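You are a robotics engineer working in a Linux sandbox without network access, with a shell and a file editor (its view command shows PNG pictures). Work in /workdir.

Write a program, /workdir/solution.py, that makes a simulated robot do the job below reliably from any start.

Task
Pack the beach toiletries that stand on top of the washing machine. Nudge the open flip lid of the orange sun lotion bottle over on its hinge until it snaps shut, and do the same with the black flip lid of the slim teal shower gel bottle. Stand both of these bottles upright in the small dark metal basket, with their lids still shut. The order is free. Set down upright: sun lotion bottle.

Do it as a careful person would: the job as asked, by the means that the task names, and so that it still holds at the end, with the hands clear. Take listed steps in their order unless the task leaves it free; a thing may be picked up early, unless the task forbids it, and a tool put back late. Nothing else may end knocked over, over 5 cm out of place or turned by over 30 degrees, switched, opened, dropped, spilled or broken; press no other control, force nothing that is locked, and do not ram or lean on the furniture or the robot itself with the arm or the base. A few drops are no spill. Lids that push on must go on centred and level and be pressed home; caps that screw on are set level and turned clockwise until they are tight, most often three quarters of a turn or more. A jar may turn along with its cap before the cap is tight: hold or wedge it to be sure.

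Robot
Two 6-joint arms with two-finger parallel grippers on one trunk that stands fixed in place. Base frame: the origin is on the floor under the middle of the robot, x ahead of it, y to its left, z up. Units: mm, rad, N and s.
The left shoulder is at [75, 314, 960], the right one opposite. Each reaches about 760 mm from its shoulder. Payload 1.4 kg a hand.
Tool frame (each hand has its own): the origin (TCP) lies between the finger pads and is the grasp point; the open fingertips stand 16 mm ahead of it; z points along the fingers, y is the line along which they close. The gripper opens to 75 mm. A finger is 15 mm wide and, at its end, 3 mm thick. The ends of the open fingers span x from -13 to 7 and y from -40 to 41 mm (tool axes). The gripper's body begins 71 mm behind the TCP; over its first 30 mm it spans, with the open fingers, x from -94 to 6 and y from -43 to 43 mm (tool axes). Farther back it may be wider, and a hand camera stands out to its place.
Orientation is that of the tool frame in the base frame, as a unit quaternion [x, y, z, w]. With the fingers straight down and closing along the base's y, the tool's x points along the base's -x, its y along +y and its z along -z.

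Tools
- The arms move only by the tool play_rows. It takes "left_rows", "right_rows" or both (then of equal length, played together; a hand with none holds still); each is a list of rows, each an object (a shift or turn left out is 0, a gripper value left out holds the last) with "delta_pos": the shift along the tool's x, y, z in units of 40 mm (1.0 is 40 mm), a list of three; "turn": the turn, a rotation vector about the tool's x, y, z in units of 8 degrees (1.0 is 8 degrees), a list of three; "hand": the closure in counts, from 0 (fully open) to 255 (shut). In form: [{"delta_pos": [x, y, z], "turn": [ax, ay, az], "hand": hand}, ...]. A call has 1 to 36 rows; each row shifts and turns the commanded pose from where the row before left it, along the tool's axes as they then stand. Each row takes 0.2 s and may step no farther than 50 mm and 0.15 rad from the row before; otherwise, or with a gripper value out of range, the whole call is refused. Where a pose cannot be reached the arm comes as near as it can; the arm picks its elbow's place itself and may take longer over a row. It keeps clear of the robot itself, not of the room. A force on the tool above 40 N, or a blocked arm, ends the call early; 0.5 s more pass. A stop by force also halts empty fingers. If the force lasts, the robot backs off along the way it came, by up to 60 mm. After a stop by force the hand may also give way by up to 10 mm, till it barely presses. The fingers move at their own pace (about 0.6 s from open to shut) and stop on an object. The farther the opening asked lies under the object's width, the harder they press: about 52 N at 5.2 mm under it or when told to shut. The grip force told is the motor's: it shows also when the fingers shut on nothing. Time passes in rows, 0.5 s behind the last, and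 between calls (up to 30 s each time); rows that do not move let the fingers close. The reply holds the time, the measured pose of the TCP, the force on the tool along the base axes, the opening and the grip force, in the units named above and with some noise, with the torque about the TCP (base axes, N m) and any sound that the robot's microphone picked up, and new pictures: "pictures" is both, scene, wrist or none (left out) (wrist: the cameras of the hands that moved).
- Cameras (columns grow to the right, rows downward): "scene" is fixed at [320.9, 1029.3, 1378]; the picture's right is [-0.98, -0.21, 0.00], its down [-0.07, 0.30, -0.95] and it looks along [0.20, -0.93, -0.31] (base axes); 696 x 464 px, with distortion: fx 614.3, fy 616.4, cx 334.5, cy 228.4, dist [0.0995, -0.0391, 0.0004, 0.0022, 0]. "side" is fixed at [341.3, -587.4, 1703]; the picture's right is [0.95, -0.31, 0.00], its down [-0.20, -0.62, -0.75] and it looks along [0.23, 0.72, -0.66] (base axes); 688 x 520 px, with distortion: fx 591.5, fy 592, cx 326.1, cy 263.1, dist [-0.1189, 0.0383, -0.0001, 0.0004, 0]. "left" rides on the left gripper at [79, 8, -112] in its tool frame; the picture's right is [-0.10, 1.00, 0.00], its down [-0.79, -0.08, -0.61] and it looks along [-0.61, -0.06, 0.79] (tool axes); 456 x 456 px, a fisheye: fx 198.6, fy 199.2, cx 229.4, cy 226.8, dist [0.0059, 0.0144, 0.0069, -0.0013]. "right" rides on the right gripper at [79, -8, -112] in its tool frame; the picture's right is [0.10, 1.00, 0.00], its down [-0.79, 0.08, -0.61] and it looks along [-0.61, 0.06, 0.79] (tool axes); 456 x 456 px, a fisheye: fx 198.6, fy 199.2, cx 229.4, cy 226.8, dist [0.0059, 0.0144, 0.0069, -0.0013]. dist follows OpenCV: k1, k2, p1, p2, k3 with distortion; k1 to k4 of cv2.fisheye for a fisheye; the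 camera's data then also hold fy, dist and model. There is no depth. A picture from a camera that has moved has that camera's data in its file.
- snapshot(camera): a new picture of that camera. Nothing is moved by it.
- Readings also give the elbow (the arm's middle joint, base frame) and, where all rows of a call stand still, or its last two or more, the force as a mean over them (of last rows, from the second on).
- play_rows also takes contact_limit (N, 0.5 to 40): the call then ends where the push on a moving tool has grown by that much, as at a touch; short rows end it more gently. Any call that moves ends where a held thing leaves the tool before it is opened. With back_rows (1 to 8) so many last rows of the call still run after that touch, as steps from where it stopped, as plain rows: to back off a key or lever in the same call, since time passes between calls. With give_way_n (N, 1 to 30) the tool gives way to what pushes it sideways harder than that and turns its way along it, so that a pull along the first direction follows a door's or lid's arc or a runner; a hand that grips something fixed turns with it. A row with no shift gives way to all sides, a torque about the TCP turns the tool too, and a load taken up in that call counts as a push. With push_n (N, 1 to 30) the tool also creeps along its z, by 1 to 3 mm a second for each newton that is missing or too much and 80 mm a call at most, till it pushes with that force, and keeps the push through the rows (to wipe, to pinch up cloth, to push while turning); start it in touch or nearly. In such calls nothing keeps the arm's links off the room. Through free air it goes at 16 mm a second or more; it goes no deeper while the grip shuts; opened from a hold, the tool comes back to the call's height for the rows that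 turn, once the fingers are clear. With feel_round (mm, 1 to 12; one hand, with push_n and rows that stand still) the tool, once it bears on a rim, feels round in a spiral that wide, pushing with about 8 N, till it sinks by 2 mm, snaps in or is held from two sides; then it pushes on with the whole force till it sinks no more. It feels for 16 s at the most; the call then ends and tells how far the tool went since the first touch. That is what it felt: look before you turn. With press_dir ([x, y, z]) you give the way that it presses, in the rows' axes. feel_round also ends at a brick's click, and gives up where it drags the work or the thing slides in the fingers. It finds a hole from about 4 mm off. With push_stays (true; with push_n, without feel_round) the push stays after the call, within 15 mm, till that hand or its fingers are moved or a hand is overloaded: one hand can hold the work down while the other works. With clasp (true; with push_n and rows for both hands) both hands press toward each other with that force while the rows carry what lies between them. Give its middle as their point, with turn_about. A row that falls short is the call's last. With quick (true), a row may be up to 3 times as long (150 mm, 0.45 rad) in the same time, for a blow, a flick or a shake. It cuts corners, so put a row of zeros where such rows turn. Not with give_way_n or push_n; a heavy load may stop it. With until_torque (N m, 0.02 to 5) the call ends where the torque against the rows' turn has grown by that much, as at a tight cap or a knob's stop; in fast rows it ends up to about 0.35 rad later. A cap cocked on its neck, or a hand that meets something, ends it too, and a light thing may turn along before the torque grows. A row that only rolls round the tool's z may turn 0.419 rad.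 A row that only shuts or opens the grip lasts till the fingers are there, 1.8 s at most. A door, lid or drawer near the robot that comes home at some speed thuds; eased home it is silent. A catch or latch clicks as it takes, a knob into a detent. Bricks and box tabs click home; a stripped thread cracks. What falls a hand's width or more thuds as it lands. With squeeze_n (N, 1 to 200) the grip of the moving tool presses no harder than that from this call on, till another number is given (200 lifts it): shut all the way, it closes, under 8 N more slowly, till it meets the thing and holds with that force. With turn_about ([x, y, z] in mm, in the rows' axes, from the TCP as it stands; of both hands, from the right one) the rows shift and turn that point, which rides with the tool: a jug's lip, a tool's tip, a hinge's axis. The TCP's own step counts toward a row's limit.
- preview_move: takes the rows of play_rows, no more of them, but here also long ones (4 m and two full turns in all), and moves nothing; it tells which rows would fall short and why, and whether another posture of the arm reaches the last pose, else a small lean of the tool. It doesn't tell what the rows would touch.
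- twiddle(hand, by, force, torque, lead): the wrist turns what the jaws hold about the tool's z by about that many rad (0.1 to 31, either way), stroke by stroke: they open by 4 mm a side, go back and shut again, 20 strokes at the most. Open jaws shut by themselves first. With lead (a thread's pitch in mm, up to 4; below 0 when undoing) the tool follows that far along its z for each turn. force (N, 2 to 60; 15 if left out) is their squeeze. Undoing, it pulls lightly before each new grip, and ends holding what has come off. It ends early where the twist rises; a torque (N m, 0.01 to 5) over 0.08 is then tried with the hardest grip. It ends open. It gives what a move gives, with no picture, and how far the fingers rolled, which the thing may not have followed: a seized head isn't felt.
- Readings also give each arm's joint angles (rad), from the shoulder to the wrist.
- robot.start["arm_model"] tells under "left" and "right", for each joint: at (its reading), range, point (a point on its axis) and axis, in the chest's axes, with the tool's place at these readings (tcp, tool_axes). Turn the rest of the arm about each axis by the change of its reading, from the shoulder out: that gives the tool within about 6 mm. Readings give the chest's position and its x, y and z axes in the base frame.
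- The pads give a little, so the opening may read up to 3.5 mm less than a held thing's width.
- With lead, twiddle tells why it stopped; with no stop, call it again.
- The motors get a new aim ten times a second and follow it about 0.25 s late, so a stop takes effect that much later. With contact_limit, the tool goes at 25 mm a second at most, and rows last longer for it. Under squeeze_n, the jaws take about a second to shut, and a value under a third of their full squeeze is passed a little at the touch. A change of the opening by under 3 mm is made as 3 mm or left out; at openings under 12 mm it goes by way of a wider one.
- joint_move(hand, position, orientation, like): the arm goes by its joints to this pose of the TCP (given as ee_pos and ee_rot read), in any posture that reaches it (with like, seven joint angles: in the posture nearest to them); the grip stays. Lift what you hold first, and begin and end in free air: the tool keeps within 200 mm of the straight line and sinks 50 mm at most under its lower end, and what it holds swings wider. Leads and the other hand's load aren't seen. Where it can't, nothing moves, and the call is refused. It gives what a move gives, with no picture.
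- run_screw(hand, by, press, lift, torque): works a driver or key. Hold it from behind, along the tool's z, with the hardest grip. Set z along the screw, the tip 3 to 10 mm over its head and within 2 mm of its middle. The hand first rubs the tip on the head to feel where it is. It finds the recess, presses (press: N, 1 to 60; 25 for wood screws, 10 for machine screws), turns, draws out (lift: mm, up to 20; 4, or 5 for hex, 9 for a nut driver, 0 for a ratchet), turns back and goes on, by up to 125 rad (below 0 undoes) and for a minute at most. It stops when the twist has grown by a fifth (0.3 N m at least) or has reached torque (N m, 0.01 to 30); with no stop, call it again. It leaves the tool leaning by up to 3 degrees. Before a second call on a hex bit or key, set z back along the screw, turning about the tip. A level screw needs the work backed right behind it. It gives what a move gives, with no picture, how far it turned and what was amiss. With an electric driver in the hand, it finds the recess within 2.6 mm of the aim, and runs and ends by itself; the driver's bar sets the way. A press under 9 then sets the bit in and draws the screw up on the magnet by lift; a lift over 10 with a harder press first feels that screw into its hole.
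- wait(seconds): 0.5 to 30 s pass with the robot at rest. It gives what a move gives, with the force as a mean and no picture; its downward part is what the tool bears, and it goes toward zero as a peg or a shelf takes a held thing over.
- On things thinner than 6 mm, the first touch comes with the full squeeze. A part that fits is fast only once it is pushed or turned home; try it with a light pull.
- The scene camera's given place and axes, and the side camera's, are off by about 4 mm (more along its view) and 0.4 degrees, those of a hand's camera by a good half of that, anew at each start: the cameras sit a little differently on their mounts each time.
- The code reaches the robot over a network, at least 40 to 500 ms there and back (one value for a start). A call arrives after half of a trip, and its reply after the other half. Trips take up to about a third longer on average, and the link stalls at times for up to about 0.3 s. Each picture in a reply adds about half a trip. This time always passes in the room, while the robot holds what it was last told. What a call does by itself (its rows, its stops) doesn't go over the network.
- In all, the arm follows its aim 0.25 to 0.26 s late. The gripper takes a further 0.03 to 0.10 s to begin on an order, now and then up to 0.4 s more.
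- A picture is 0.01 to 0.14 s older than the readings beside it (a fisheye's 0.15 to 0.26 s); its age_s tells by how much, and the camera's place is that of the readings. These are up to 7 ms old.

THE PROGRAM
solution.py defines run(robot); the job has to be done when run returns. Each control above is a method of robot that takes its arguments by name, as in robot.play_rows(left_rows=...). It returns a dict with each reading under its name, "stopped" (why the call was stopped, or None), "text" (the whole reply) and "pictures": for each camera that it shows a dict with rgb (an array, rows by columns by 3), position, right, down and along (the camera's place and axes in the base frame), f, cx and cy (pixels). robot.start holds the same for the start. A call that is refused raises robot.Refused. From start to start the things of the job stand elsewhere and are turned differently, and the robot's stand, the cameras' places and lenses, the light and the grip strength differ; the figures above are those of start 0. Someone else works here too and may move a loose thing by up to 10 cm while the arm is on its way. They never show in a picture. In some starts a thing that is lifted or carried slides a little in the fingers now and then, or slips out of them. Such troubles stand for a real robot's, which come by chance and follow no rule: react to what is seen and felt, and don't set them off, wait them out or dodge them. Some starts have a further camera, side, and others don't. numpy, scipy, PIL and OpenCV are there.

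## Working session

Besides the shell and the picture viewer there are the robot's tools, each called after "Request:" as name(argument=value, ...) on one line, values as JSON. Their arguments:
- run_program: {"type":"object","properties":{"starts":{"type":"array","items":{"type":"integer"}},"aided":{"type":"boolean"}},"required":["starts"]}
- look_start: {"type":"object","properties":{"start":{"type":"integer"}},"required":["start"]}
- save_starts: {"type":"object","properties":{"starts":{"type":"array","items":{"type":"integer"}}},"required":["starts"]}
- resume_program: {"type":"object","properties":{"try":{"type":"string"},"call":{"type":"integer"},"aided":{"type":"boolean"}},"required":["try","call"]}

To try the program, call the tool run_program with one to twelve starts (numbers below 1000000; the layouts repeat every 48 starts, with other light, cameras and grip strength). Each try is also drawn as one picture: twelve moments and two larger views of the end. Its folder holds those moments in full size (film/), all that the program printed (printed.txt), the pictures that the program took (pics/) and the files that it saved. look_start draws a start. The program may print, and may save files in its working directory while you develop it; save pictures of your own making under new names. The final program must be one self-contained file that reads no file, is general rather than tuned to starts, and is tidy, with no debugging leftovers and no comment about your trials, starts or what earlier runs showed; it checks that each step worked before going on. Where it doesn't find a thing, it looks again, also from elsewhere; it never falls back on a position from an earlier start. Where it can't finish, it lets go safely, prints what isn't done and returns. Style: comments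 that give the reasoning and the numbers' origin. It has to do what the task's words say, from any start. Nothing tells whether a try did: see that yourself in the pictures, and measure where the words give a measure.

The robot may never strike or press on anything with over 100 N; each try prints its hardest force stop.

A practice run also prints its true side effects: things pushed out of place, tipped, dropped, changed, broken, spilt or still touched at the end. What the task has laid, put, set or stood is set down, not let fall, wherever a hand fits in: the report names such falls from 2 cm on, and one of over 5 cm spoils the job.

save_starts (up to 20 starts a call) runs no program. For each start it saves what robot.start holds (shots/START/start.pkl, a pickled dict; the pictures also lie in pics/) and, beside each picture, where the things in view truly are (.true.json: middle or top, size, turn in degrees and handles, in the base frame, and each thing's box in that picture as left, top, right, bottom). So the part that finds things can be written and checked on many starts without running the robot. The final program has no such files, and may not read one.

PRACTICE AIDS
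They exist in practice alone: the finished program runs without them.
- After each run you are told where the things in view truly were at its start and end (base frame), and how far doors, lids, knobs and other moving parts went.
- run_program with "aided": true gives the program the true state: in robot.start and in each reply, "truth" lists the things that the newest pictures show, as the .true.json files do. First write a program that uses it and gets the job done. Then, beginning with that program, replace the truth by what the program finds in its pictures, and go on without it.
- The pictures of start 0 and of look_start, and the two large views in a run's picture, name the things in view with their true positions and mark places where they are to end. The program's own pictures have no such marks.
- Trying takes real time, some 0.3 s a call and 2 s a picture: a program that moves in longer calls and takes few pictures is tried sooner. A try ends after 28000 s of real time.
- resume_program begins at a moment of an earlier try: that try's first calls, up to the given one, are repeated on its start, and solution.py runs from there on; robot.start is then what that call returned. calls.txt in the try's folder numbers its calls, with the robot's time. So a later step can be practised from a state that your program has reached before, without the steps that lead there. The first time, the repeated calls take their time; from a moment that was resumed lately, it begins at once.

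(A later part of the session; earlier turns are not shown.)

```bash
cd /workdir; ls; ls src dev; cat src/a_base.py src/b_vision.py
```

```text
dev
pics
runs
shots
solution.py
src
start0
dev:
common.py
e1.py
e2.py
e3.py
e4.py
e5.py
e6.py
e7.py
lay.py
lib0.py
m1.png
m2.png
m_g.png
m_o.png
mont.py
off.py
rec.py
shapefit.py
summ.py
t1.py
t2.py
t3.py
t4.py
t5.py
vis.py
z1.py
z2.py
z3.py
z4.py
z5.py
z6.py
z7.py

src:
a_base.py
b_vision.py
c_things.py
d_arm.py
import cv2
import numpy as np
from scipy.spatial.transform import Rotation

UP = np.array([0.0, 0.0, 1.0])
WORKTOP = 850.0   # standard appliance height; only the first guess, each close look measures it


class Setback(Exception):
    """A step did not work; the job is looked at afresh and the step is tried again."""


# ------------------------------------------------------------------ geometry

def unit(v):
    v = np.asarray(v, float)
    return v / np.maximum(np.linalg.norm(v, axis=-1, keepdims=True), 1e-12)


def rot(v):
    return Rotation.from_rotvec(v).as_matrix()


def rotvec(R):
    return Rotation.from_matrix(R).as_rotvec()


def spin(degrees):
    return rot(UP * np.radians(degrees))


def pose(R, p):
    T = np.eye(4)
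    T[:3, :3], T[:3, 3] = R, p
    return T


def place(T, points):
    return np.asarray(points, float) @ T[:3, :3].T + T[:3, 3]


def shifted(T, by):
    return pose(T[:3, :3], T[:3, 3] + by)


def heading(v):
    return np.degrees(np.arctan2(v[1], v[0]))


def lean(T):
    """Degrees between a thing's own z and the vertical."""
    return np.degrees(np.arccos(np.clip(T[2, 2], -1, 1)))


def aim(yaw, pitch, roll=0.0):
    """Tool axes with the fingers heading for yaw, pitch degrees under level, the camera below."""
    fingers_down = np.diag([-1.0, 1.0, -1.0])
    return spin(yaw) @ rot([0, np.radians(pitch - 90), 0]) @ fingers_down @ spin(roll)


def oval(a, b, z, power=2.4, n=48):
    """A level superellipse; 2.4 is the squareness of the bottles' sections."""
    t = (np.arange(n) + 0.5) * 2 * np.pi / n
    x, y = (np.sign(c) * np.abs(c) ** (2 / power) for c in (np.cos(t), np.sin(t)))
    return np.stack([a * x, b * y, np.full(n, z)], -1)


def box(xs, ys, zs):
    return np.array([[x, y, z] for x in xs for y in ys for z in zs], float)


def finger(side, opening):
    """Corners of one finger in tool axes: a triangular plate, 3 mm thick at its end, 24 at its root."""
    outline = [(7, 16, 3), (-11, 16, 3), (7, -55, 24), (-94, -55, 24), (7, -68, 24), (-94, -68, 24)]
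    return np.array([[x, side * (opening / 2 + y), z] for x, z, thick in outline for y in (0, thick)])


PALM = box((-94, 7), (-43, 43), (-66, -101))
WRIST = box((-74, -14), (-30, 30), (-101, -200))


# ------------------------------------------------------------------ pictures

def sample(image, uv):
    """Bilinear samples of an image at any array of pixel positions; 0 outside it."""
    points = np.asarray(uv, np.float32).reshape(-1, 2)
    padded = np.vstack([points, np.zeros((-len(points) % 512, 2), np.float32)])
    values = cv2.remap(image, padded.reshape(-1, 512, 2), None, cv2.INTER_LINEAR)
    values = values.reshape(len(padded), *image.shape[2:])[:len(points)]
    return values.reshape(np.shape(uv)[:-1] + image.shape[2:])


class View:
    """One picture with its camera. `free` is 1 where the picture shows the room."""

    def __init__(self, picture):
        self.rgb = np.ascontiguousarray(picture["rgb"]).astype(np.uint8)
        self.colour = self.rgb.astype(np.float32)
        self.grey = self.colour.mean(2)
        self.hsv = cv2.cvtColor(cv2.GaussianBlur(self.colour, (0, 0), 0.8) / 255, cv2.COLOR_RGB2HSV)
        self.pos = np.array(picture["position"], float)
        u, _, vt = np.linalg.svd(np.array([picture[k] for k in ("right", "down", "along")], float).T)
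        self.R = u @ vt
        self.f = np.array([picture["f"], picture.get("fy", picture["f"])], float)
        self.c = np.array([picture["cx"], picture["cy"]], float)
        self.dist = np.r_[picture.get("dist", []), np.zeros(5)][:5]
        self.fisheye = picture.get("model") == "fisheye"
        self.free = np.zeros(self.grey.shape, np.float32)
        self.free[3:-3, 3:-3] = 1
        if self.fisheye:
            rows, columns = np.indices(self.grey.shape)
            self.free *= np.hypot(columns - self.c[0], rows - self.c[1]) < min(self.grey.shape) / 2 - 6

    def pixels(self, q):
        """Pixels of points given in the camera's own axes (OpenCV's two lens models)."""
        k = self.dist
        if self.fisheye:
            r = np.hypot(q[..., 0], q[..., 1]) + 1e-9
            t = np.minimum(np.arctan2(r, q[..., 2]), 1.9)
            t = t * np.polyval([k[3], k[2], k[1], k[0], 1], t * t)
            return self.c + self.f * q[..., :2] * (t / r)[..., None]
        x, y = (np.clip(q[..., i] / np.maximum(q[..., 2], 1e-6), -1.1, 1.1) for i in (0, 1))
        r2 = x * x + y * y
        g = np.polyval([k[4], k[1], k[0], 1], r2)
        return self.c + self.f * np.stack([x * g + 2 * k[2] * x * y + k[3] * (r2 + 2 * x * x),
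                                           y * g + 2 * k[3] * x * y + k[2] * (r2 + 2 * y * y)], -1)

    def project(self, points):
        return self.pixels((np.asarray(points, float) - self.pos) @ self.R)

    def flat(self, points, centre):
        """Points as an ideal camera here would see them, aimed at centre: mm at its distance."""
        w = unit(centre - self.pos)
        a = unit(np.cross(w, self.R[:, 1]))
        d = points - self.pos
        scale = np.linalg.norm(centre - self.pos) / np.maximum(d @ w, 1)
        return (np.stack([d @ a, d @ np.cross(w, a)], -1) * scale[:, None]).astype(np.float32)

    def outline(self, corners):
        """Points in space along the outline of a convex body, and their outward normals in pixels."""
        centre = corners.mean(0)
        a = corners[cv2.convexHull(self.flat(corners, centre), returnPoints=False)[:, 0]]
        b = np.roll(a, -1, 0)
        run = np.r_[0, np.cumsum(np.linalg.norm(self.project(b) - self.project(a), axis=1) + 1e-6)]
        count = int(np.clip(run[-1] / 2.5, 24, 160))
        at = (np.arange(count) + 0.5) * run[-1] / count
        k = np.searchsorted(run, at) - 1
        points = a[k] + (b - a)[k] * ((at - run[k]) / np.diff(run)[k])[:, None]
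        uv = self.project(points)
        normals = unit(self.project(points + 0.2 * unit(b - a)[k]) - uv) @ [[0, -1], [1, 0]]
        return points, normals * np.sign(np.sum(normals * (uv - self.project(centre))))

    def depth_in(self, points, corners):
        """How many mm the points lie inside the outline of a convex body (below 0: outside)."""
        centre = corners.mean(0)
        hull = cv2.convexHull(self.flat(corners, centre))[:, 0]
        outward = unit(np.roll(hull, -1, 0) - hull) @ [[0, -1], [1, 0]]
        return -((self.flat(points, centre)[:, None] - hull) * outward).sum(-1).max(1)

    def hide(self, corners):
        """Marks the picture of a convex body as not showing the room."""
        polygon = np.round(self.project(self.outline(corners)[0])).astype(np.int32)
        cv2.fillPoly(self.free, [polygon], 0)
        cv2.polylines(self.free, [polygon], True, 0, 5)

    def shows(self, points):
        return sample(self.free, self.project(points)) > 0.9

    def tint(self, hue, spread, saturation):
        """0 to 1 for each pixel: how well it matches a strong colour."""
        h, s, v = np.moveaxis(self.hsv, 2, 0)
        return (np.clip((spread - np.abs((h - hue + 180) % 360 - 180)) / 6, 0, 1)
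                * np.clip((s - saturation) / 0.12, 0, 1) * np.clip((v - 0.07) / 0.05, 0, 1))


def seek_edges(view, image, points, normals, reach):
    """Along each normal, within reach pixels: where the image falls most steeply, and by how much.

    Of a colour image any change counts. Nearer edges are preferred.
    """
    step = max(0.5, reach / 8)
    s = np.arange(-np.ceil(reach / step) - 2, np.ceil(reach / step) + 3) * step
    line = view.project(points)[:, None] + s[:, None] * normals[:, None]
    along = (normals @ [[0, -1], [1, 0]])[:, None]
    profile = np.mean([sample(image, line + o * along) for o in (-0.8, 0, 0.8)], 0)
    fall, s = profile[:, :-4] - profile[:, 4:], s[2:-2]
    if fall.ndim == 3:
        fall = np.linalg.norm(fall, axis=-1)
    k = np.clip((fall * np.exp(-0.5 * (s / reach) ** 2)).argmax(1), 1, len(s) - 2)
    a, b, c = (fall[np.arange(len(k)), k + i] for i in (-1, 0, 1))
    offset = s[k] + step / 2 * np.clip((a - c) / np.minimum(a - 2 * b + c, -1e-6), -1, 1)
    return offset, b * ((b >= a) & (b >= c))


def straight_lines(view):
    """The two end rays of each straight line in a fisheye picture, found in five unbent cut-outs."""
    f, half = 260.0, 200
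    rows, columns = np.mgrid[-half:half + 1, -half:half + 1]
    grid = np.stack([columns / f, rows / f, np.ones(rows.shape)], -1)
    detector = cv2.createLineSegmentDetector(cv2.LSD_REFINE_STD, 0.8, 0.6, 1.0)
    ends = [np.zeros((0, 2, 3))]
    for turn in ((0, 0, 0), (0.5, 0.6, 0), (0.5, -0.6, 0), (-0.5, 0.65, 0), (-0.5, -0.65, 0)):
        uv = view.pixels(grid @ rot(turn).T).astype(np.float32)
        found = detector.detect(cv2.remap(view.grey.astype(np.uint8), uv, None, cv2.INTER_CUBIC))[0]
        if found is not None:
            xy = (found.reshape(-1, 2, 2) - half) / f
            ends.append(unit(np.dstack([xy, np.ones((len(xy), 2))])) @ rot(turn).T)
    a, b = np.moveaxis(np.vstack(ends), 1, 0)
    keep = np.linalg.norm(a - b, axis=1) > 0.07
    for t in (0.1, 0.5, 0.9):
        keep &= sample(view.free, view.pixels(a + t * (b - a))) > 0.5
    return a[keep], b[keep]


def true_axes(view, doubt):
    """A hand camera's true axes, from a guess that may be off by doubt (rad).

    Tile joints, cupboards and machines run along the base axes, so the camera is turned until
    the planes through their lines hold those axes. Other lines lose their weight as the
    tolerance narrows.
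    """
    a, b = straight_lines(view)
    length, normal, middle = np.linalg.norm(a - b, axis=1), unit(np.cross(a, b)), unit(a + b)
    noise = 0.002 + 0.0012 / length   # each end is good to about a quarter of a pixel
    R, each = view.R, np.arange(len(a))
    for slack in np.r_[np.geomspace(doubt, 0.006, 8), np.zeros(4)]:
        lever = np.sqrt(np.maximum(1 - (middle @ R.T) ** 2, 0.05))
        miss = normal @ R.T / lever
        axis = np.abs(miss).argmin(1)
        miss = miss[each, axis]
        J = np.cross(normal @ R.T, np.eye(3)[axis]) / lever[each, axis, None]
        variance = noise ** 2 + slack ** 2
        weight = (length / 0.15 if slack else 1) / variance / (1 + miss ** 2 / (2 * variance)) ** 2
        H = (J.T * weight) @ J + np.eye(3) / doubt ** 2
        R = rot(-np.linalg.solve(H, J.T @ (weight * miss) + rotvec(R @ view.R.T) / doubt ** 2)) @ R
    return R


def fit(thing, T, views, doubt, play, reaches=(12, 9, 6, 4, 3, 2, 2, 2)):
    """Moves a thing's model from pose T until its outline lies on the edges in all the views.

    doubt: how far T may be off (3 x mm, 3 x degrees, base axes). play: how far each camera may
    stand from its given place (mm). Returns the pose, the thing's pose as each view has it, and
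    for each view the share of the outline that has an edge within a pixel.
    """
    spread = np.r_[doubt[:3], np.radians(doubt[3:]), np.repeat(np.broadcast_to(play, len(views)), 3)]
    x, shares = np.zeros(len(spread)), np.zeros(len(views))

    def posed(i=None):
        now = pose(rot(x[3:6]) @ T[:3, :3], T[:3, 3] + x[:3])
        return now if i is None else shifted(now, x[6 + 3 * i:9 + 3 * i])

    for reach in reaches:
        H = np.diag(1 / spread ** 2)
        g = -H @ x
        for i, view in enumerate(views):
            points, normals, offset, found = thing.edges(view, posed(i), reach)
            shown = view.shows(points)
            shares[i] = np.sum(shown & found & (np.abs(offset) < 1)) / max(shown.sum(), 0.4 * len(shown))
            points, normals, offset = (a[shown & found] for a in (points, normals, offset))
            uv = view.project(points)
            slope = np.stack([((view.project(points + 0.1 * e) - uv) * normals).sum(1) / 0.1
                              for e in np.eye(3)], -1)
            J = np.zeros((len(points), len(x)))
            J[:, :3] = J[:, 6 + 3 * i:9 + 3 * i] = slope
            J[:, 3:6] = np.cross(points - posed(i)[:3, 3], slope)
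            scale = max(0.6, reach / 3)
            weight = 1 / (scale ** 2 + offset ** 2)
            weight *= scale ** 2 * weight
            H += (J.T * weight) @ J
            g += J.T @ (weight * offset)
        x += np.linalg.solve(H, g)
    return posed(), [posed(i) for i in range(len(views))], shares
```

```bash
cd /workdir; cat src/c_things.py src/d_arm.py
```

```text
# ------------------------------------------------------------------ the things

AREA = np.stack(np.meshgrid(np.arange(380.0, 960, 5), np.arange(-520.0, 560, 5), indexing="ij"), -1)


def on_worktop(xy, height=0.0):
    return np.concatenate([xy, np.full(xy.shape[:-1] + (1,), WORKTOP + height)], -1)


def strong(fall, least):
    """Edges that are at least a third as strong as the outline's good ones."""
    return fall > max(least, np.percentile(fall, 75) / 3)


class Bottle:
    """A flip-top bottle. Own axes: origin under its foot, x along its width, hinge on the +y side."""

    HINGE = 13.0   # from the bottle's axis to the hinge, on the cap's top rim

    def __init__(self, name, hand, sections, cap, lid_thickness, colour, contrast):
        """sections and cap: (half width, half depth, height), measured off pictures."""
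        self.name, self.hand, self.colour, self.contrast = name, hand, colour, np.float32(contrast)
        self.shoulder, self.height, self.lid_thickness = sections[-1][2], cap[2], lid_thickness
        self.body = np.vstack([oval(*section) for section in sections])
        self.cap = np.vstack([oval(cap[0], cap[1], z) for z in (self.shoulder, self.height)])
        self.shut_lid = np.vstack([oval(cap[0] - inset, cap[1] - inset, self.height + z) for inset, z
                                   in ((0, 0.5), (0, lid_thickness - 2), (2, lid_thickness))])
        self.hinge = np.array([0, self.HINGE, self.height])
        self.T = None

    def lid(self, angle):
        return (self.shut_lid - self.hinge) @ rot([-np.radians(angle), 0, 0]).T + self.hinge

    def edges(self, view, T, reach):
        """The border of the coloured body: against the room, and against the cap."""
        body, cap = place(T, self.body), place(T, self.cap)
        (a, a_normals), (b, b_normals) = view.outline(body), view.outline(cap)
        bare, seam = view.depth_in(a, cap) < -0.7, view.depth_in(b, body) > 1
        points, normals = np.vstack([a[bare], b[seam]]), np.vstack([a_normals[bare], -b_normals[seam]])
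        offset, fall = seek_edges(view, view.colour @ self.contrast, points, normals, reach)
        return points, normals, offset, strong(fall, 8)

    def likeness(self, view, feet):
        """For each place, up to 1: the colour is there where the body would be, and not around it."""
        tint, across = view.tint(*self.colour), unit(np.cross(feet - view.pos, UP))

        def mean(spots):
            return np.mean([sample(tint, view.project(feet + UP * z + across * y)) for y, z in spots], 0)

        inside = [(y, z) for y in (-10, 10) for z in np.linspace(6, self.shoulder - 10, 7)]
        around = [(y, z) for y in (-45, 45) for z in (30, 100)] + [(0, -40), (0, self.shoulder + 40)]
        return mean(inside) - mean(around)

    def lid_match(self, view, T, angle):
        """The share of the lid's outline, at this angle, along which the picture has an edge."""
        points, normals = view.outline(place(T, self.lid(angle)))
        offset, fall = seek_edges(view, view.colour, points, normals, 2)
        hidden = np.maximum(view.depth_in(points, place(T, self.cap)), view.depth_in(points, place(T, self.body)))
        use = view.shows(points) & (hidden < -1)
        return np.sum(use * np.clip(fall / 25, 0, 1) * np.exp(-offset ** 2)) / max(use.sum(), 0.3 * len(use))


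def toiletries():
    """Colour: hue, its tolerance and the least saturation. Contrast: RGB weights, 0 on any grey."""
    lotion = Bottle("sun lotion bottle", "left",
                    [(23, 10.5, 0), (26.7, 14.6, 4), (29.2, 16.1, 15), (31.7, 17.2, 35), (32.8, 17.8, 55),
                     (32.3, 17.6, 75), (30.8, 16.9, 95), (27.2, 14.9, 115), (23.7, 12.9, 135.4)],
                    (23.6, 13, 151.6), 8, (21, 19, 0.55), (1, 0, -1))
    gel = Bottle("shower gel bottle", "right",
                 [(28.8, 15.6, 0), (31.5, 17.2, 4), (32.7, 17.7, 12), (32.7, 17.7, 133), (30.4, 16.6, 143.5),
                  (26.3, 14.6, 150.5), (19.8, 13.4, 154.5), (16.2, 12.6, 155.9)],
                 (16.2, 12.6, 171.8), 8, (178, 22, 0.35), (-1, 0.7, 0.3))
    return [lotion, gel]


class Basket:
    """The tray. Own axes: origin under its middle, y along its length, handle on the -y side."""

    HALF = np.array([80.0, 100.0])
    WALL, FLOOR, RIM = 3.0, 4.0, 35.0
    HANDLE_Y, HANDLE_TOP = -25.0, 103.0

    def __init__(self):
        t = np.linspace(0, np.pi / 2, 5)
        arc = np.stack([np.cos(t), np.sin(t)], -1)
        corner = self.HALF - 10 + 10 * arc
        self.tray = np.array([[sx * x, sy * y, z] for x, y in corner for sx in (-1, 1) for sy in (-1, 1)
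                              for z in (1, self.RIM)])
        # The wire's middle line: a leg, a bend of 40 mm radius and a straight top, mirrored.
        half = np.vstack([[[79, 42], [79, 51]], [39, 60] + 40 * arc, [[28, 100], [17, 100], [6, 100]]])
        arch = np.vstack([half, half[::-1] * [-1, 1]])
        self.handle = np.insert(arch, 1, self.HANDLE_Y, axis=1)
        self.T = None

    def edges(self, view, T, reach):
        points, normals = view.outline(place(T, self.tray))
        offset, fall = seek_edges(view, -view.grey, points, normals, reach)
        return points, normals, offset, strong(fall, 15)

    def guesses(self, views):
        """Poses at which a dark rectangle with a light surround lies on the worktop, best first."""
        dark, seen = 0, 1e-3
        for view in views:
            uv = view.project(on_worktop(AREA, self.RIM / 2))
            grey, free = sample(view.grey, uv), sample(view.free, uv) > 0.9
            if free.any():
                dark = dark + free * np.clip(1.5 - 2.2 * grey / np.percentile(grey[free], 80), 0, 1)
                seen = seen + free
        grid = np.stack(np.mgrid[-36:37, -36:37], -1) * 5.0
        found = []
        for yaw in range(0, 180, 10):
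            beyond = (np.abs(grid @ spin(yaw)[:2, :2]) - self.HALF).max(-1)
            inside, around = beyond < 0, (beyond > 10) & (beyond < 45)
            score = cv2.filter2D(np.float32(dark / seen), -1, inside / inside.sum() - around / around.sum())
            best = np.unravel_index(score.argmax(), score.shape)
            found.append((score[best], pose(spin(yaw), on_worktop(AREA[best]))))
        return [T for _, T in sorted(found, key=lambda item: -item[0])]

    def handle_match(self, view, T):
        """How clearly a thin line, darker or lighter than both its sides, runs along the handle."""
        points = place(T, self.handle)
        uv = view.project(points)
        normals = unit(np.gradient(uv, axis=0)) @ [[0, -1], [1, 0]]
        gap = 1.5 + 4 * view.f[0] / np.linalg.norm(points - view.pos, axis=1)
        light = np.log(view.grey + 20)
        best = 0
        for shift in (-1.5, -0.75, 0, 0.75, 1.5):
            a, b, c = (sample(light, uv + normals * (shift + k * gap)[:, None]) for k in (-1, 0, 1))
            best = np.maximum(best, np.maximum(np.minimum(a, c) - b, b - np.maximum(a, c)))
        return np.mean(np.clip(best / 0.2, 0, 1) * view.shows(points))


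# ------------------------------------------------------------------ the arms

class Arm:
    """One arm. Goals are true tool axes with TCP positions as the motors read them.

    The readings are some degrees and millimetres off. Each look measures the turn (`twist`), and
    things are measured from this hand's camera, so that the shift drops out.
    """

    JOINTS = [0, 1, 3, 4, 5, 6]   # the third of the seven readings is a fixed dummy

    def __init__(self, robot, name):
        self.robot, self.name, self.side = robot, name, 1 if name == "left" else -1
        model, chest = robot.start["arm_model"][name], np.array(robot.start["chest position"])
        self.zero, self.limits, self.axes, self.pivots = (
            np.array(model[key], float)[self.JOINTS] for key in ("at", "range", "axis", "point"))
        self.axes, self.pivots = unit(self.axes), self.pivots + chest
        u, _, vt = np.linalg.svd(np.array(model["tool_axes"]).T)
        self.zero_tool = pose(u @ vt, model["tcp"] + chest)
        self.twist, self.looked = np.eye(3), False
        self.heard = []
        self.note(robot.start)
        self.command = self.read.copy()

    def note(self, reply):
        def get(key):
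            return np.array(reply[f"{self.name}_{key}"], float)

        self.read = pose(Rotation.from_quat(get("ee_rot")).as_matrix(), get("ee_pos"))
        self.joints, self.opening = get("joint angles")[self.JOINTS], float(get("gripper_width"))
        self.force = get("contact_force")

    @property
    def tool(self):
        return pose(self.read[:3, :3] @ self.twist, self.read[:3, 3])

    def as_read(self, goal):
        return pose(goal[:3, :3] @ self.twist.T, goal[:3, 3])

    def radial(self, point):
        """The heading from the shoulder to a point."""
        return heading(point - self.pivots[0])

    def forward(self, joints):
        """The tool's pose and its Jacobian; a radian counts like 200 mm."""
        T, axes, pivots = np.eye(4), [], []
        for R, axis, pivot in zip(rot(self.axes * (joints - self.zero)[:, None]), self.axes, self.pivots):
            axes.append(T[:3, :3] @ axis)
            pivots.append(place(T, pivot))
            T = T @ pose(R, pivot - R @ pivot)
        T = T @ self.zero_tool
        return T, np.vstack([np.cross(axes, T[:3, 3] - pivots).T, 200 * np.array(axes).T])

    def solve(self, goal):
        """Joint angles for a goal, elbow up and 0.1 rad inside all limits, or None."""
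        goal, joints = self.as_read(goal), self.joints
        low, high = self.limits[:, 0] + 0.1, self.limits[:, 1] - 0.1
        low[2] = 0.55   # the elbow is straight at 0.24 rad; this keeps 6 mm of reach in hand
        for _ in range(25):
            T, J = self.forward(joints)
            miss = np.r_[goal[:3, 3] - T[:3, 3], 200 * rotvec(goal[:3, :3] @ T[:3, :3].T)]
            if np.linalg.norm(miss) < 0.5:
                return joints
            step = np.linalg.solve(J.T @ J + 25 * np.eye(6), J.T @ miss)
            joints = np.clip(joints + step / max(1, np.abs(step).max() / 0.5), low, high)
        return None

    def play(self, rows, **options):
        for first in range(0, len(rows), 36):
            reply = self.robot.play_rows(**{f"{self.name}_rows": rows[first:first + 36]}, **options)
            self.note(reply)
            if reply["stopped"]:
                self.command = self.read.copy()
                raise Setback(f"the {self.name} arm was stopped: {reply['stopped']}")

    def drive(self, commands, pace):
        """Takes the commanded pose through these, pace mm a row; 300 mm count like a radian."""
        rows = []
        for command in commands:
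            turn, shift = rotvec(self.command[:3, :3].T @ command[:3, :3]), command[:3, 3] - self.command[:3, 3]
            count = 1 + int(max(np.linalg.norm(shift), 300 * np.linalg.norm(turn)) / pace)
            for k in range(count):
                axes = self.command[:3, :3] @ rot(turn * k / count)
                rows.append({"delta_pos": (shift @ axes / count / 40).tolist(),
                             "turn": (np.degrees(turn) / count / 8).tolist()})
            self.command = command
        self.play(rows)

    def move(self, *goals, pace=25):
        self.drive([self.as_read(goal) for goal in goals], pace)

    def nudge(self, goal, gain=1.0, pace=6):
        """Adds what is missing to the command, which also works off joint friction and sag."""
        goal = self.as_read(goal)
        turn = rot(gain * rotvec(goal[:3, :3] @ self.read[:3, :3].T))
        self.drive([pose(turn @ self.command[:3, :3],
                         self.command[:3, 3] + gain * (goal[:3, 3] - self.read[:3, 3]))], pace)

    def settle(self, goal, within=1.2):
        for _ in range(6):
            if np.linalg.norm(goal[:3, 3] - self.read[:3, 3]) < within:
                break
            self.nudge(goal, 0.75)

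    def grip(self, opening, **options):
        self.play([{"hand": int(round(255 * (1 - opening / 75)))}], **options)

    def look(self):
        """A picture from this hand's camera with its true pose. The pause outlasts the picture's age."""
        self.note(self.robot.wait(seconds=0.5))
        view = View(self.robot.snapshot(camera=self.name)["pictures"][self.name])
        mount = np.linalg.inv(self.read) @ pose(view.R, view.pos)
        for part in (finger(-1, self.opening), finger(1, self.opening), PALM, WRIST):
            view.hide(place(self.read, part))
        view.R = self.tool[:3, :3] @ mount[:3, :3]
        view.R = true_axes(view, 0.03 if self.looked else 0.1)
        self.twist, self.looked = self.read[:3, :3].T @ view.R @ mount[:3, :3].T, True
        view.pos = place(self.tool, mount[:3, 3])
        return view
```

```bash
cd /workdir; cat dev/rec.py dev/off.py dev/lay.py; cat dev/e6.py; cat dev/e7.py
```

```text
# ---- development only
import pickle as _pk, copy as _cp
class Rec:
    def __init__(s, robot):
        s.r=robot; s.start=robot.start; s.Refused=robot.Refused; s.log=[('start',{},robot.start)]; s.truth={}
        s._t(robot.start)
    def _t(s,r):
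        for t in r.get('truth',[]) or []: s.truth[t['name']]=t
    def __getattr__(s,n):
        f=getattr(s.r,n)
        def g(**k):
            r=f(**k); s.log.append((n,k,r)); s._t(r)
            extra={a:b for a,b in r.items() if not a.startswith(('left_','right_','chest')) and a not in('stopped','text','time','truth','pictures','taken','stops so far') and 'joints allow' not in a}
            if extra or r.get('stopped'): print('   [call %d t=%s]'%(len(s.log)-1,r.get('time')),extra,r.get('stopped') or '')
            return r
        return g
    def save(s): _pk.dump(s.log,open('log.pkl','wb'))
DBG=[]
def dbg(v,b,T,angle=None,tag=''):
    im=np.ascontiguousarray(v.rgb[:,:,::-1]); k=2
    im=cv2.resize(im,None,fx=k,fy=k,interpolation=cv2.INTER_CUBIC)
    marks=[(b.edges(v,T,2)[0],(0,255,0))]
    if angle is not None: marks.append((v.outline(place(T,b.lid(angle)))[0],(0,0,255)))
    for pts,col in marks:
        for q in v.project(pts)*k+(k-1)/2: cv2.circle(im,(int(round(q[0])),int(round(q[1]))),1,col,-1)
    im=np.ascontiguousarray(im[::-1,::-1]); cv2.putText(im,tag,(5,25),0,0.8,(0,255,255),2)
    cv2.imwrite('dbg%02d.jpg'%len(DBG),im); DBG.append(tag)
import pickle,sys,numpy as np,cv2
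src=''.join(open('/workdir/src/'+f).read() for f in ['a_base.py','b_vision.py','c_things.py','d_arm.py'])
exec(src)
class Replay:
    def __init__(s,log): s.log=log; s.start=log[0][2]; s.i=0
    def __getattr__(s,n):
        def g(**k):
            s.i+=1
            while s.log[s.i][0]!=n: s.i+=1
            return s.log[s.i][2]
        return g
def truth_of(log,upto=None):
    T={}
    for n,k,r in log[:upto]:
        for t in r.get('truth',[]) or []: T[t['name']]=t
    return T
def survey_views(s):
    log=pickle.load(open(f'/workdir/runs/006_start{s}/log.pkl','rb')); R=Replay(log)
    arms=[Arm(R,n) for n in('left','right')]
    views=[A.look() for A in arms]
    for c in('scene','side'): views.append(View(R.snapshot(camera=c)['pictures'][c]))
    return arms,views,truth_of(log)
def tile(ims,n):
    ims=list(ims)
    while len(ims)%n: ims.append(ims[0]*0)
    return np.vstack([np.hstack(ims[i:i+n]) for i in range(0,len(ims),n)])
def crop(v,P,half,size=240,marks=()):
    P=np.array(P,float); u=v.project(P); s=half*v.f[0]/np.linalg.norm(P-v.pos); k=size/2/s
    sg=-1 if v.fisheye else 1
    M=np.array([[sg*k,0,size/2-sg*k*u[0]],[0,sg*k,size/2-sg*k*u[1]]])
    im=cv2.warpAffine(np.ascontiguousarray(v.rgb[:,:,::-1]),M,(size,size),flags=cv2.INTER_CUBIC)
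    for pts,col in marks:
        for q in v.project(pts)@M[:,:2].T+M[:,2]:
            x,y=int(round(q[0])),int(round(q[1]))
            if 0<=x<size and 0<=y<size: im[y,x]=col
    return im
STARTS=[0,1,2,3,6,8,10,13,18,20,21,30]
import json,glob,pickle,numpy as np
def layouts():
    L={}
    for s in range(36):
        T={}
        for f in glob.glob(f'/workdir/shots/{s}/pics/*.true.json'):
            for t in json.load(open(f))['things']: T[t['name']]=t
        L[s]=T
    return L
def wrap(a,m=360): return (a+m/2)%m-m/2
LID={'sun lotion bottle':'orange sun lotion bottle flip lid','shower gel bottle':'teal shower gel bottle flip lid'}
def run(robot):
    robot=Rec(robot)
    try: main(robot)
    finally: robot.save()
def main(robot):
    arms={n:Arm(robot,n) for n in('left','right')}
    def lookout(A): return pose(aim(-20*A.side,45),[400,260*A.side,1120])
    for A in arms.values():
        p=A.read[:3,3]
        A.move(pose(A.read[:3,:3],[min(p[0],330),p[1]*0.5+150*A.side,980]),lookout(A))
    vs=[A.look() for A in arms.values()]
    for c in('scene','side'): vs.append(View(robot.snapshot(camera=c)['pictures'][c]))
    play=[8 if v.fisheye else 4 for v in vs]
    for b in toiletries():
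        A=arms[b.hand]
        def st(tag):
            if tag!='blocked': return
            t=robot.truth[b.name]
            print(tag,'read',A.read[:3,3].round(1),'cmd-read',(A.command[:3,3]-A.read[:3,3]).round(),'F',A.force.round(),'lid',robot.truth[LID[b.name]]['now'],'tilt',t['tilt'],t['centre'][:2])
        def err(tag,T):
            return
            t=robot.truth[b.name]
            print(tag,'err',(T[:3,3]-[*t['centre'][:2],850]).round(1),'yaw',round(wrap(heading(T[:3,0])-t['yaw']),1),'twist',np.degrees(rotvec(A.twist)).round(1))
        feet=on_worktop(AREA)
        sc=sum(np.clip(b.likeness(v,feet),0,1) for v in vs)
        g=feet[np.unravel_index(sc.argmax(),sc.shape)]
        T,per,sh=max((fit(b,pose(spin(yaw),g),vs,[15,15,3,.3,.3,40],play) for yaw in(0,45,90,135)),key=lambda r:r[2].sum())
        f=max((0,180),key=lambda f:sum(b.lid_match(v,P@pose(spin(f),[0,0,0]),80) for v,P in zip(vs,per)))
        T=pose(spin(heading(T[:3,0])+f),per[0 if b.hand=='left' else 1][:3,3])
        err('survey',T)
        if np.linalg.norm((T[:3,3]-A.pivots[1])[:2])>510: continue
        if np.linalg.norm((T[:3,3]-A.pivots[1])[:2])>480: continue
        yaw=A.radial(T[:3,3])
        if b.hand=='right': yaw=min(yaw,10)
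        d=spin(yaw)[:,0]; A.grip(0)
        A.move(pose(aim(yaw,25),T[:3,3]-110*d+UP*(b.height+50)))
        v=A.look(); T,_,sh=fit(b,T,[v],[12,12,8,.3,.3,3],.1); err(f'standoff {sh}',T); dbg(v,b,T,80)
        ([round(b.lid_match(v,T@pose(spin(f),[0,0,0]),80),2) for f in(0,180)])
        PAD=np.array([7,0,-28.])
        def at(local,tilt):
            # underside tilted about the hinge: tilt>0 = high at the lid's front
            R=rot(-T[:3,0]*np.radians(tilt))@aim(yaw,3)
            return pose(R,place(T,local)-R@PAD)
        H=b.height
        g=at([0,18,H+55],6); (A.solve(g)); A.move(g); A.settle(g,2)
        v=A.look(); T,_,sh=fit(b,T,[v],[8,8,8,.3,.3,2],.1); err(f'hover {sh}',T); dbg(v,b,T,80)
        g=at([0,18,H+40],6); A.settle(g,1.5); st('ready')
        for k in np.linspace(0,1,8)[1:]:
            A.nudge(at([0,18-30*k,H+40-29*k],6-9*k))
        st('folded')
        A.move(at([0,-12,H+45],0),pace=10)
        TIP=np.array([7,0,16.]); Rm=aim(yaw,55)
        def tip(local): return pose(Rm,place(T,local)-Rm@TIP)
        (A.solve(tip([0,-10,H+30])))
        A.move(tip([0,-10,H+30])); A.settle(tip([0,-10,H+30]),2)
        v=A.look(); T,_,sh=fit(b,T,[v],[8,8,8,.3,.3,2],.1); err(f'steep {sh}',T); dbg(v,b,T,8)
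        A.settle(tip([0,-10,H+16]),1.5)
        for yy in (-2,-6,-10,-13,-16):
          A.move(tip([0,yy,H+22]),pace=10); A.settle(tip([0,yy,H+18]),1)
          g=tip([0,yy,H+10]); A.settle(g,2)
          q=A.joints.copy()
          for _ in range(10):
            Tq,J=A.forward(q); q=q+np.linalg.solve(J,np.r_[A.command[:3,3]-Tq[:3,3],200*rotvec(A.command[:3,:3]@Tq[:3,:3].T)])
          K=np.array([80,80,80,10,10,10])*1000.
          hist=[]
          for k in range(5):
            Tq,J=A.forward(A.joints); lever=-(J[2]+np.cross(J[3:].T/200,Tq[:3,:3]@TIP)[:,2])
            gr=A.as_read(g); miss=np.r_[gr[:3,3]-A.read[:3,3],200*rotvec(gr[:3,:3]@A.read[:3,:3].T)]; miss[2]=0
            q=q+lever*2/K+0.4*np.linalg.solve(J,miss)
            A.drive([A.forward(q)[0]],10); lead=q-A.joints
            t=robot.truth[b.name]
            hist.append('%.0f/%.0f:%.1f,t%d'%(lead[1]*K[1]/lever[1],lead[3]*K[3]/lever[3],robot.truth[LID[b.name]]['now'],t['tilt']))
            if A.read[2,3]<g[2,3]-12: break
          v=A.look(); T2,_,sh=fit(b,T,[v],[8,8,8,2,2,2],.1); dbg(v,b,T2,7,str(yy))
          print(b.hand,yy,hist[-2:],'tip in bottle',place(np.linalg.inv(T2),place(A.tool,TIP)).round(1))
          A.move(tip([0,yy,H+22]),pace=10)
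          if robot.truth[LID[b.name]]['now']<1: break
        A.move(tip([0,-10,H+35]),pace=10); st('up')
        v=A.look(); T2,_,sh=fit(b,T,[v],[8,8,8,.3,.3,2],.1); err(f'after {sh}',T2); dbg(v,b,T2,0)
        A.move(lookout(A))
def run(robot):
    robot=Rec(robot); A=Arm(robot,'left'); PAD=np.array([7,0,-28.]); K=np.array([80,80,80,10,10,10])*1000.
    def st(tag):
        t=robot.truth['sun lotion bottle']
        print(tag,robot.log[-1][2]['time'],'read',A.read[:3,3].round(1),'lead',(q-A.joints).round(2),'F',A.force.round(),'lid',robot.truth['orange sun lotion bottle flip lid']['now'],'tilt',t['tilt'],t['centre'][:2])
    g=A.read.copy(); q=A.joints.copy()
    def lev():
        Tq,J=A.forward(A.joints); return J,-(J[2]+np.cross(J[3:].T/200,Tq[:3,:3]@PAD)[:,2])
    for k in range(5):
        J,lever=lev(); miss=np.r_[g[:3,3]-A.read[:3,3],200*rotvec(g[:3,:3]@A.read[:3,:3].T)]; miss[2]=0
        q=q+lever*1.6/K+0.4*np.linalg.solve(J,miss); A.drive([A.forward(q)[0]],10)
    st('pre')
    def rows_to(poses):
        rows=[]
        for c in poses:
            rows.append({'delta_pos':((c[:3,3]-A.command[:3,3])@A.command[:3,:3]/40).tolist(),'turn':(np.degrees(rotvec(A.command[:3,:3].T@c[:3,:3]))/8).tolist()}); A.command=c
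        return rows
    try:
      for extra in (9,12,15,18,22,26):
        J,lever=lev(); at=lambda f: A.forward(q+lever*f/K)[0]
        A.play(rows_to([at(extra/2),at(extra),at(extra),at(extra),at(extra),at(extra/2),at(0),at(0)]),quick=True); st(f'pulse{extra}')
        if robot.log[-1][2].get('heard'): break
    except Setback: st('stopped')
```

```bash
cd /workdir; cat dev/t5.py; cat dev/e5.py; ls runs; ls runs/019*; cat runs/019*/printed.txt | head -40
```

```text
from off import *
from lay import layouts
log=pickle.load(open('/workdir/runs/009_start0/log.pkl','rb'))
R=Replay(log); arms={n:Arm(R,n) for n in('left','right')}
for A in arms.values(): A.joints=np.array([0,0.3,1.9,-0.5,1.57,0])
L=layouts()
rows=[]
for s,T in L.items():
    out=f'{s:2d} '
    for b in toiletries():
        if b.name not in T: out+='missing '; continue
        A=arms[b.hand]; c=np.array(T[b.name]['centre']); P=np.array([c[0],c[1],850+b.height+8])
        rad=A.radial(P); D=np.linalg.norm((P-A.pivots[1])[:2])
        def best(pitches,offs,pad):
            res=[]
            for p in pitches:
                for o in offs:
                    Rm=aim(rad+o,p); q=A.solve(pose(Rm,P-Rm@pad))
                    if q is None: continue
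                    Tt,J=A.forward(q)
                    Jc=J[:3]+np.cross(J[3:].T/200,Rm@pad).T
                    res.append((np.abs(Jc[2,3:]).max(),p,o))
            return '%3.0f(p%2d,o%3d)'%min(res) if res else '     none    '
        out+=f'| {c[0]:.0f},{c[1]:4.0f} D{D:.0f} '+best(range(0,70,5),[0],np.array([7,0,16.]))+best([0],range(-90,1,5),np.array([7,0,-28.]))+best([10,20,30,40,50],range(-80,1,10),np.array([7,0,16.]))
    bk=T.get('top basket'); dial=T.get('washing machine program dial')
    print(out,'| B',bk and bk['top'][:2],dial and dial['pivot'][:2])
def wrap(a,m=360): return (a+m/2)%m-m/2
LID={'sun lotion bottle':'orange sun lotion bottle flip lid','shower gel bottle':'teal shower gel bottle flip lid'}
def run(robot):
    robot=Rec(robot)
    try: main(robot)
    finally: robot.save()
def main(robot):
    arms={n:Arm(robot,n) for n in('left','right')}
    def lookout(A): return pose(aim(-20*A.side,45),[400,260*A.side,1120])
    for A in arms.values():
        p=A.read[:3,3]
        A.move(pose(A.read[:3,:3],[min(p[0],330),p[1]*0.5+150*A.side,980]),lookout(A))
    vs=[A.look() for A in arms.values()]
    for c in('scene','side'): vs.append(View(robot.snapshot(camera=c)['pictures'][c]))
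    play=[8 if v.fisheye else 4 for v in vs]
    for b in toiletries():
        A=arms[b.hand]
        def st(tag):
            if tag!='blocked': return
            t=robot.truth[b.name]
            print(tag,'read',A.read[:3,3].round(1),'cmd-read',(A.command[:3,3]-A.read[:3,3]).round(),'F',A.force.round(),'lid',robot.truth[LID[b.name]]['now'],'tilt',t['tilt'],t['centre'][:2])
        def err(tag,T):
            return
            t=robot.truth[b.name]
            print(tag,'err',(T[:3,3]-[*t['centre'][:2],850]).round(1),'yaw',round(wrap(heading(T[:3,0])-t['yaw']),1),'twist',np.degrees(rotvec(A.twist)).round(1))
        feet=on_worktop(AREA)
        sc=sum(np.clip(b.likeness(v,feet),0,1) for v in vs)
        g=feet[np.unravel_index(sc.argmax(),sc.shape)]
        T,per,sh=max((fit(b,pose(spin(yaw),g),vs,[15,15,3,.3,.3,40],play) for yaw in(0,45,90,135)),key=lambda r:r[2].sum())
        f=max((0,180),key=lambda f:sum(b.lid_match(v,P@pose(spin(f),[0,0,0]),80) for v,P in zip(vs,per)))
        T=pose(spin(heading(T[:3,0])+f),per[0 if b.hand=='left' else 1][:3,3])
        err('survey',T)
        if np.linalg.norm((T[:3,3]-A.pivots[1])[:2])>510: continue
        yaw=A.radial(T[:3,3])
        if b.hand=='right': yaw=min(yaw,10)
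        d=spin(yaw)[:,0]; A.grip(0)
        A.move(pose(aim(yaw,25),T[:3,3]-110*d+UP*(b.height+50)))
        v=A.look(); T,_,sh=fit(b,T,[v],[12,12,8,.3,.3,3],.1); err(f'standoff {sh}',T); dbg(v,b,T,80)
        ([round(b.lid_match(v,T@pose(spin(f),[0,0,0]),80),2) for f in(0,180)])
        PAD=np.array([7,0,-28.])
        def at(local,tilt):
            # underside tilted about the hinge: tilt>0 = high at the lid's front
            R=rot(-T[:3,0]*np.radians(tilt))@aim(yaw,3)
            return pose(R,place(T,local)-R@PAD)
        H=b.height
        g=at([0,18,H+55],6); (A.solve(g)); A.move(g); A.settle(g,2)
        v=A.look(); T,_,sh=fit(b,T,[v],[8,8,8,.3,.3,2],.1); err(f'hover {sh}',T); dbg(v,b,T,80)
        g=at([0,18,H+40],6); A.settle(g,1.5); st('ready')
        for k in np.linspace(0,1,8)[1:]:
            A.nudge(at([0,18-30*k,H+40-29*k],6-9*k))
        st('folded')
        A.move(at([0,-12,H+45],0),pace=10)
        TIP=np.array([7,0,16.]); Rm=aim(yaw,55)
        def tip(local): return pose(Rm,place(T,local)-Rm@TIP)
        (A.solve(tip([0,-10,H+30])))
        A.move(tip([0,-10,H+30])); A.settle(tip([0,-10,H+30]),2)
        v=A.look(); T,_,sh=fit(b,T,[v],[8,8,8,.3,.3,2],.1); err(f'steep {sh}',T); dbg(v,b,T,8)
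        A.settle(tip([0,-10,H+16]),1.5)
        g=tip([0,-10,H+9]); A.settle(g,2)
        q=A.joints.copy()
        for _ in range(10):
            Tq,J=A.forward(q); q=q+np.linalg.solve(J,np.r_[A.command[:3,3]-Tq[:3,3],200*rotvec(A.command[:3,:3]@Tq[:3,:3].T)])
        K=np.array([80,80,80,10,10,10])*1000.
        hist=[]
        try:
          for k in range(25):
            Tq,J=A.forward(A.joints); lever=-(J[2]+np.cross(J[3:].T/200,Tq[:3,:3]@TIP)[:,2])
            gr=A.as_read(g); miss=np.r_[gr[:3,3]-A.read[:3,3],200*rotvec(gr[:3,:3]@A.read[:3,:3].T)]; miss[2]=0
            q=q+lever*2/K+0.4*np.linalg.solve(J,miss)
            if (q-A.joints)[3]>0.25: print('limit'); break
            A.drive([A.forward(q)[0]],10); lead=q-A.joints
            t=robot.truth[b.name]
            hist.append('%.0f/%.0f:%.1f,t%d'%(lead[1]*K[1]/lever[1],lead[3]*K[3]/lever[3],robot.truth[LID[b.name]]['now'],t['tilt']))
            if robot.log[-1][2].get('heard'): break
        except Setback as e: st('blocked')
        print('RESULT',b.hand,'lever',lever.round(),hist[1::3],hist[-2:])
        A.move(tip([0,-10,H+35]),pace=10); st('up')
        v=A.look(); T2,_,sh=fit(b,T,[v],[8,8,8,.3,.3,2],.1); err(f'after {sh}',T2); dbg(v,b,T2,0)
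        A.move(lookout(A))
003_start4
004_start4
005_start4
006_start0
006_start1
006_start10
006_start13
006_start18
006_start2
006_start20
006_start21
006_start3
006_start30
006_start6
006_start8
007_start0
008_start0
009_start0
010_start0
011_start0
012_start3
013_start1
013_start14
013_start16
013_start27
013_start29
013_start5
014_start1
014_start16
015_start0
016_start0
017_start0
018_start3
019_start3
calls.txt
film
film.png
printed.txt
solution.py
pre 49.5 read [ 600.7  294.6 1015.3] lead [-0.    0.04  0.05  0.13 -0.01  0.  ] F [-3. -0.  8.] lid 7.0 tilt 0 [564.0, 294.0]
pulse9 52.1 read [ 600.8  294.5 1015.5] lead [-0.    0.04  0.05  0.13 -0.01 -0.01] F [-1.  0.  7.] lid 6.9 tilt 0 [564.0, 294.0]
pulse12 54.7 read [ 600.7  293.8 1015.2] lead [-0.    0.04  0.05  0.13 -0.01 -0.01] F [-4.  0.  7.] lid 6.9 tilt 0 [564.0, 294.0]
pulse15 57.3 read [ 599.8  293.4 1015.5] lead [-0.    0.05  0.05  0.13 -0.01 -0.01] F [-1.  1.  6.] lid 7.1 tilt 0 [563.0, 294.0]
pulse18 60.1 read [ 600.9  292.9 1015.6] lead [-0.01  0.04  0.05  0.14 -0.02 -0.01] F [-3.  2.  6.] lid 7.0 tilt 0 [564.0, 294.0]
   [call 10 t=62.2] {'heard': 'click', 'stopped in row 5 (left hand)': 'the arm was blocked (hand on something outside); the commanded pose is now the measured one'} stopped in row 5 (left hand): the arm was blocked (hand on something outside); the commanded pose is now the measured one
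stopped 62.2 read [ 599.6  295.8 1016.9] lead [-0.    0.04  0.03  0.17 -0.02  0.  ] F [-4.  0.  2.] lid -0.0 tilt 3 [563.0, 298.0]
```

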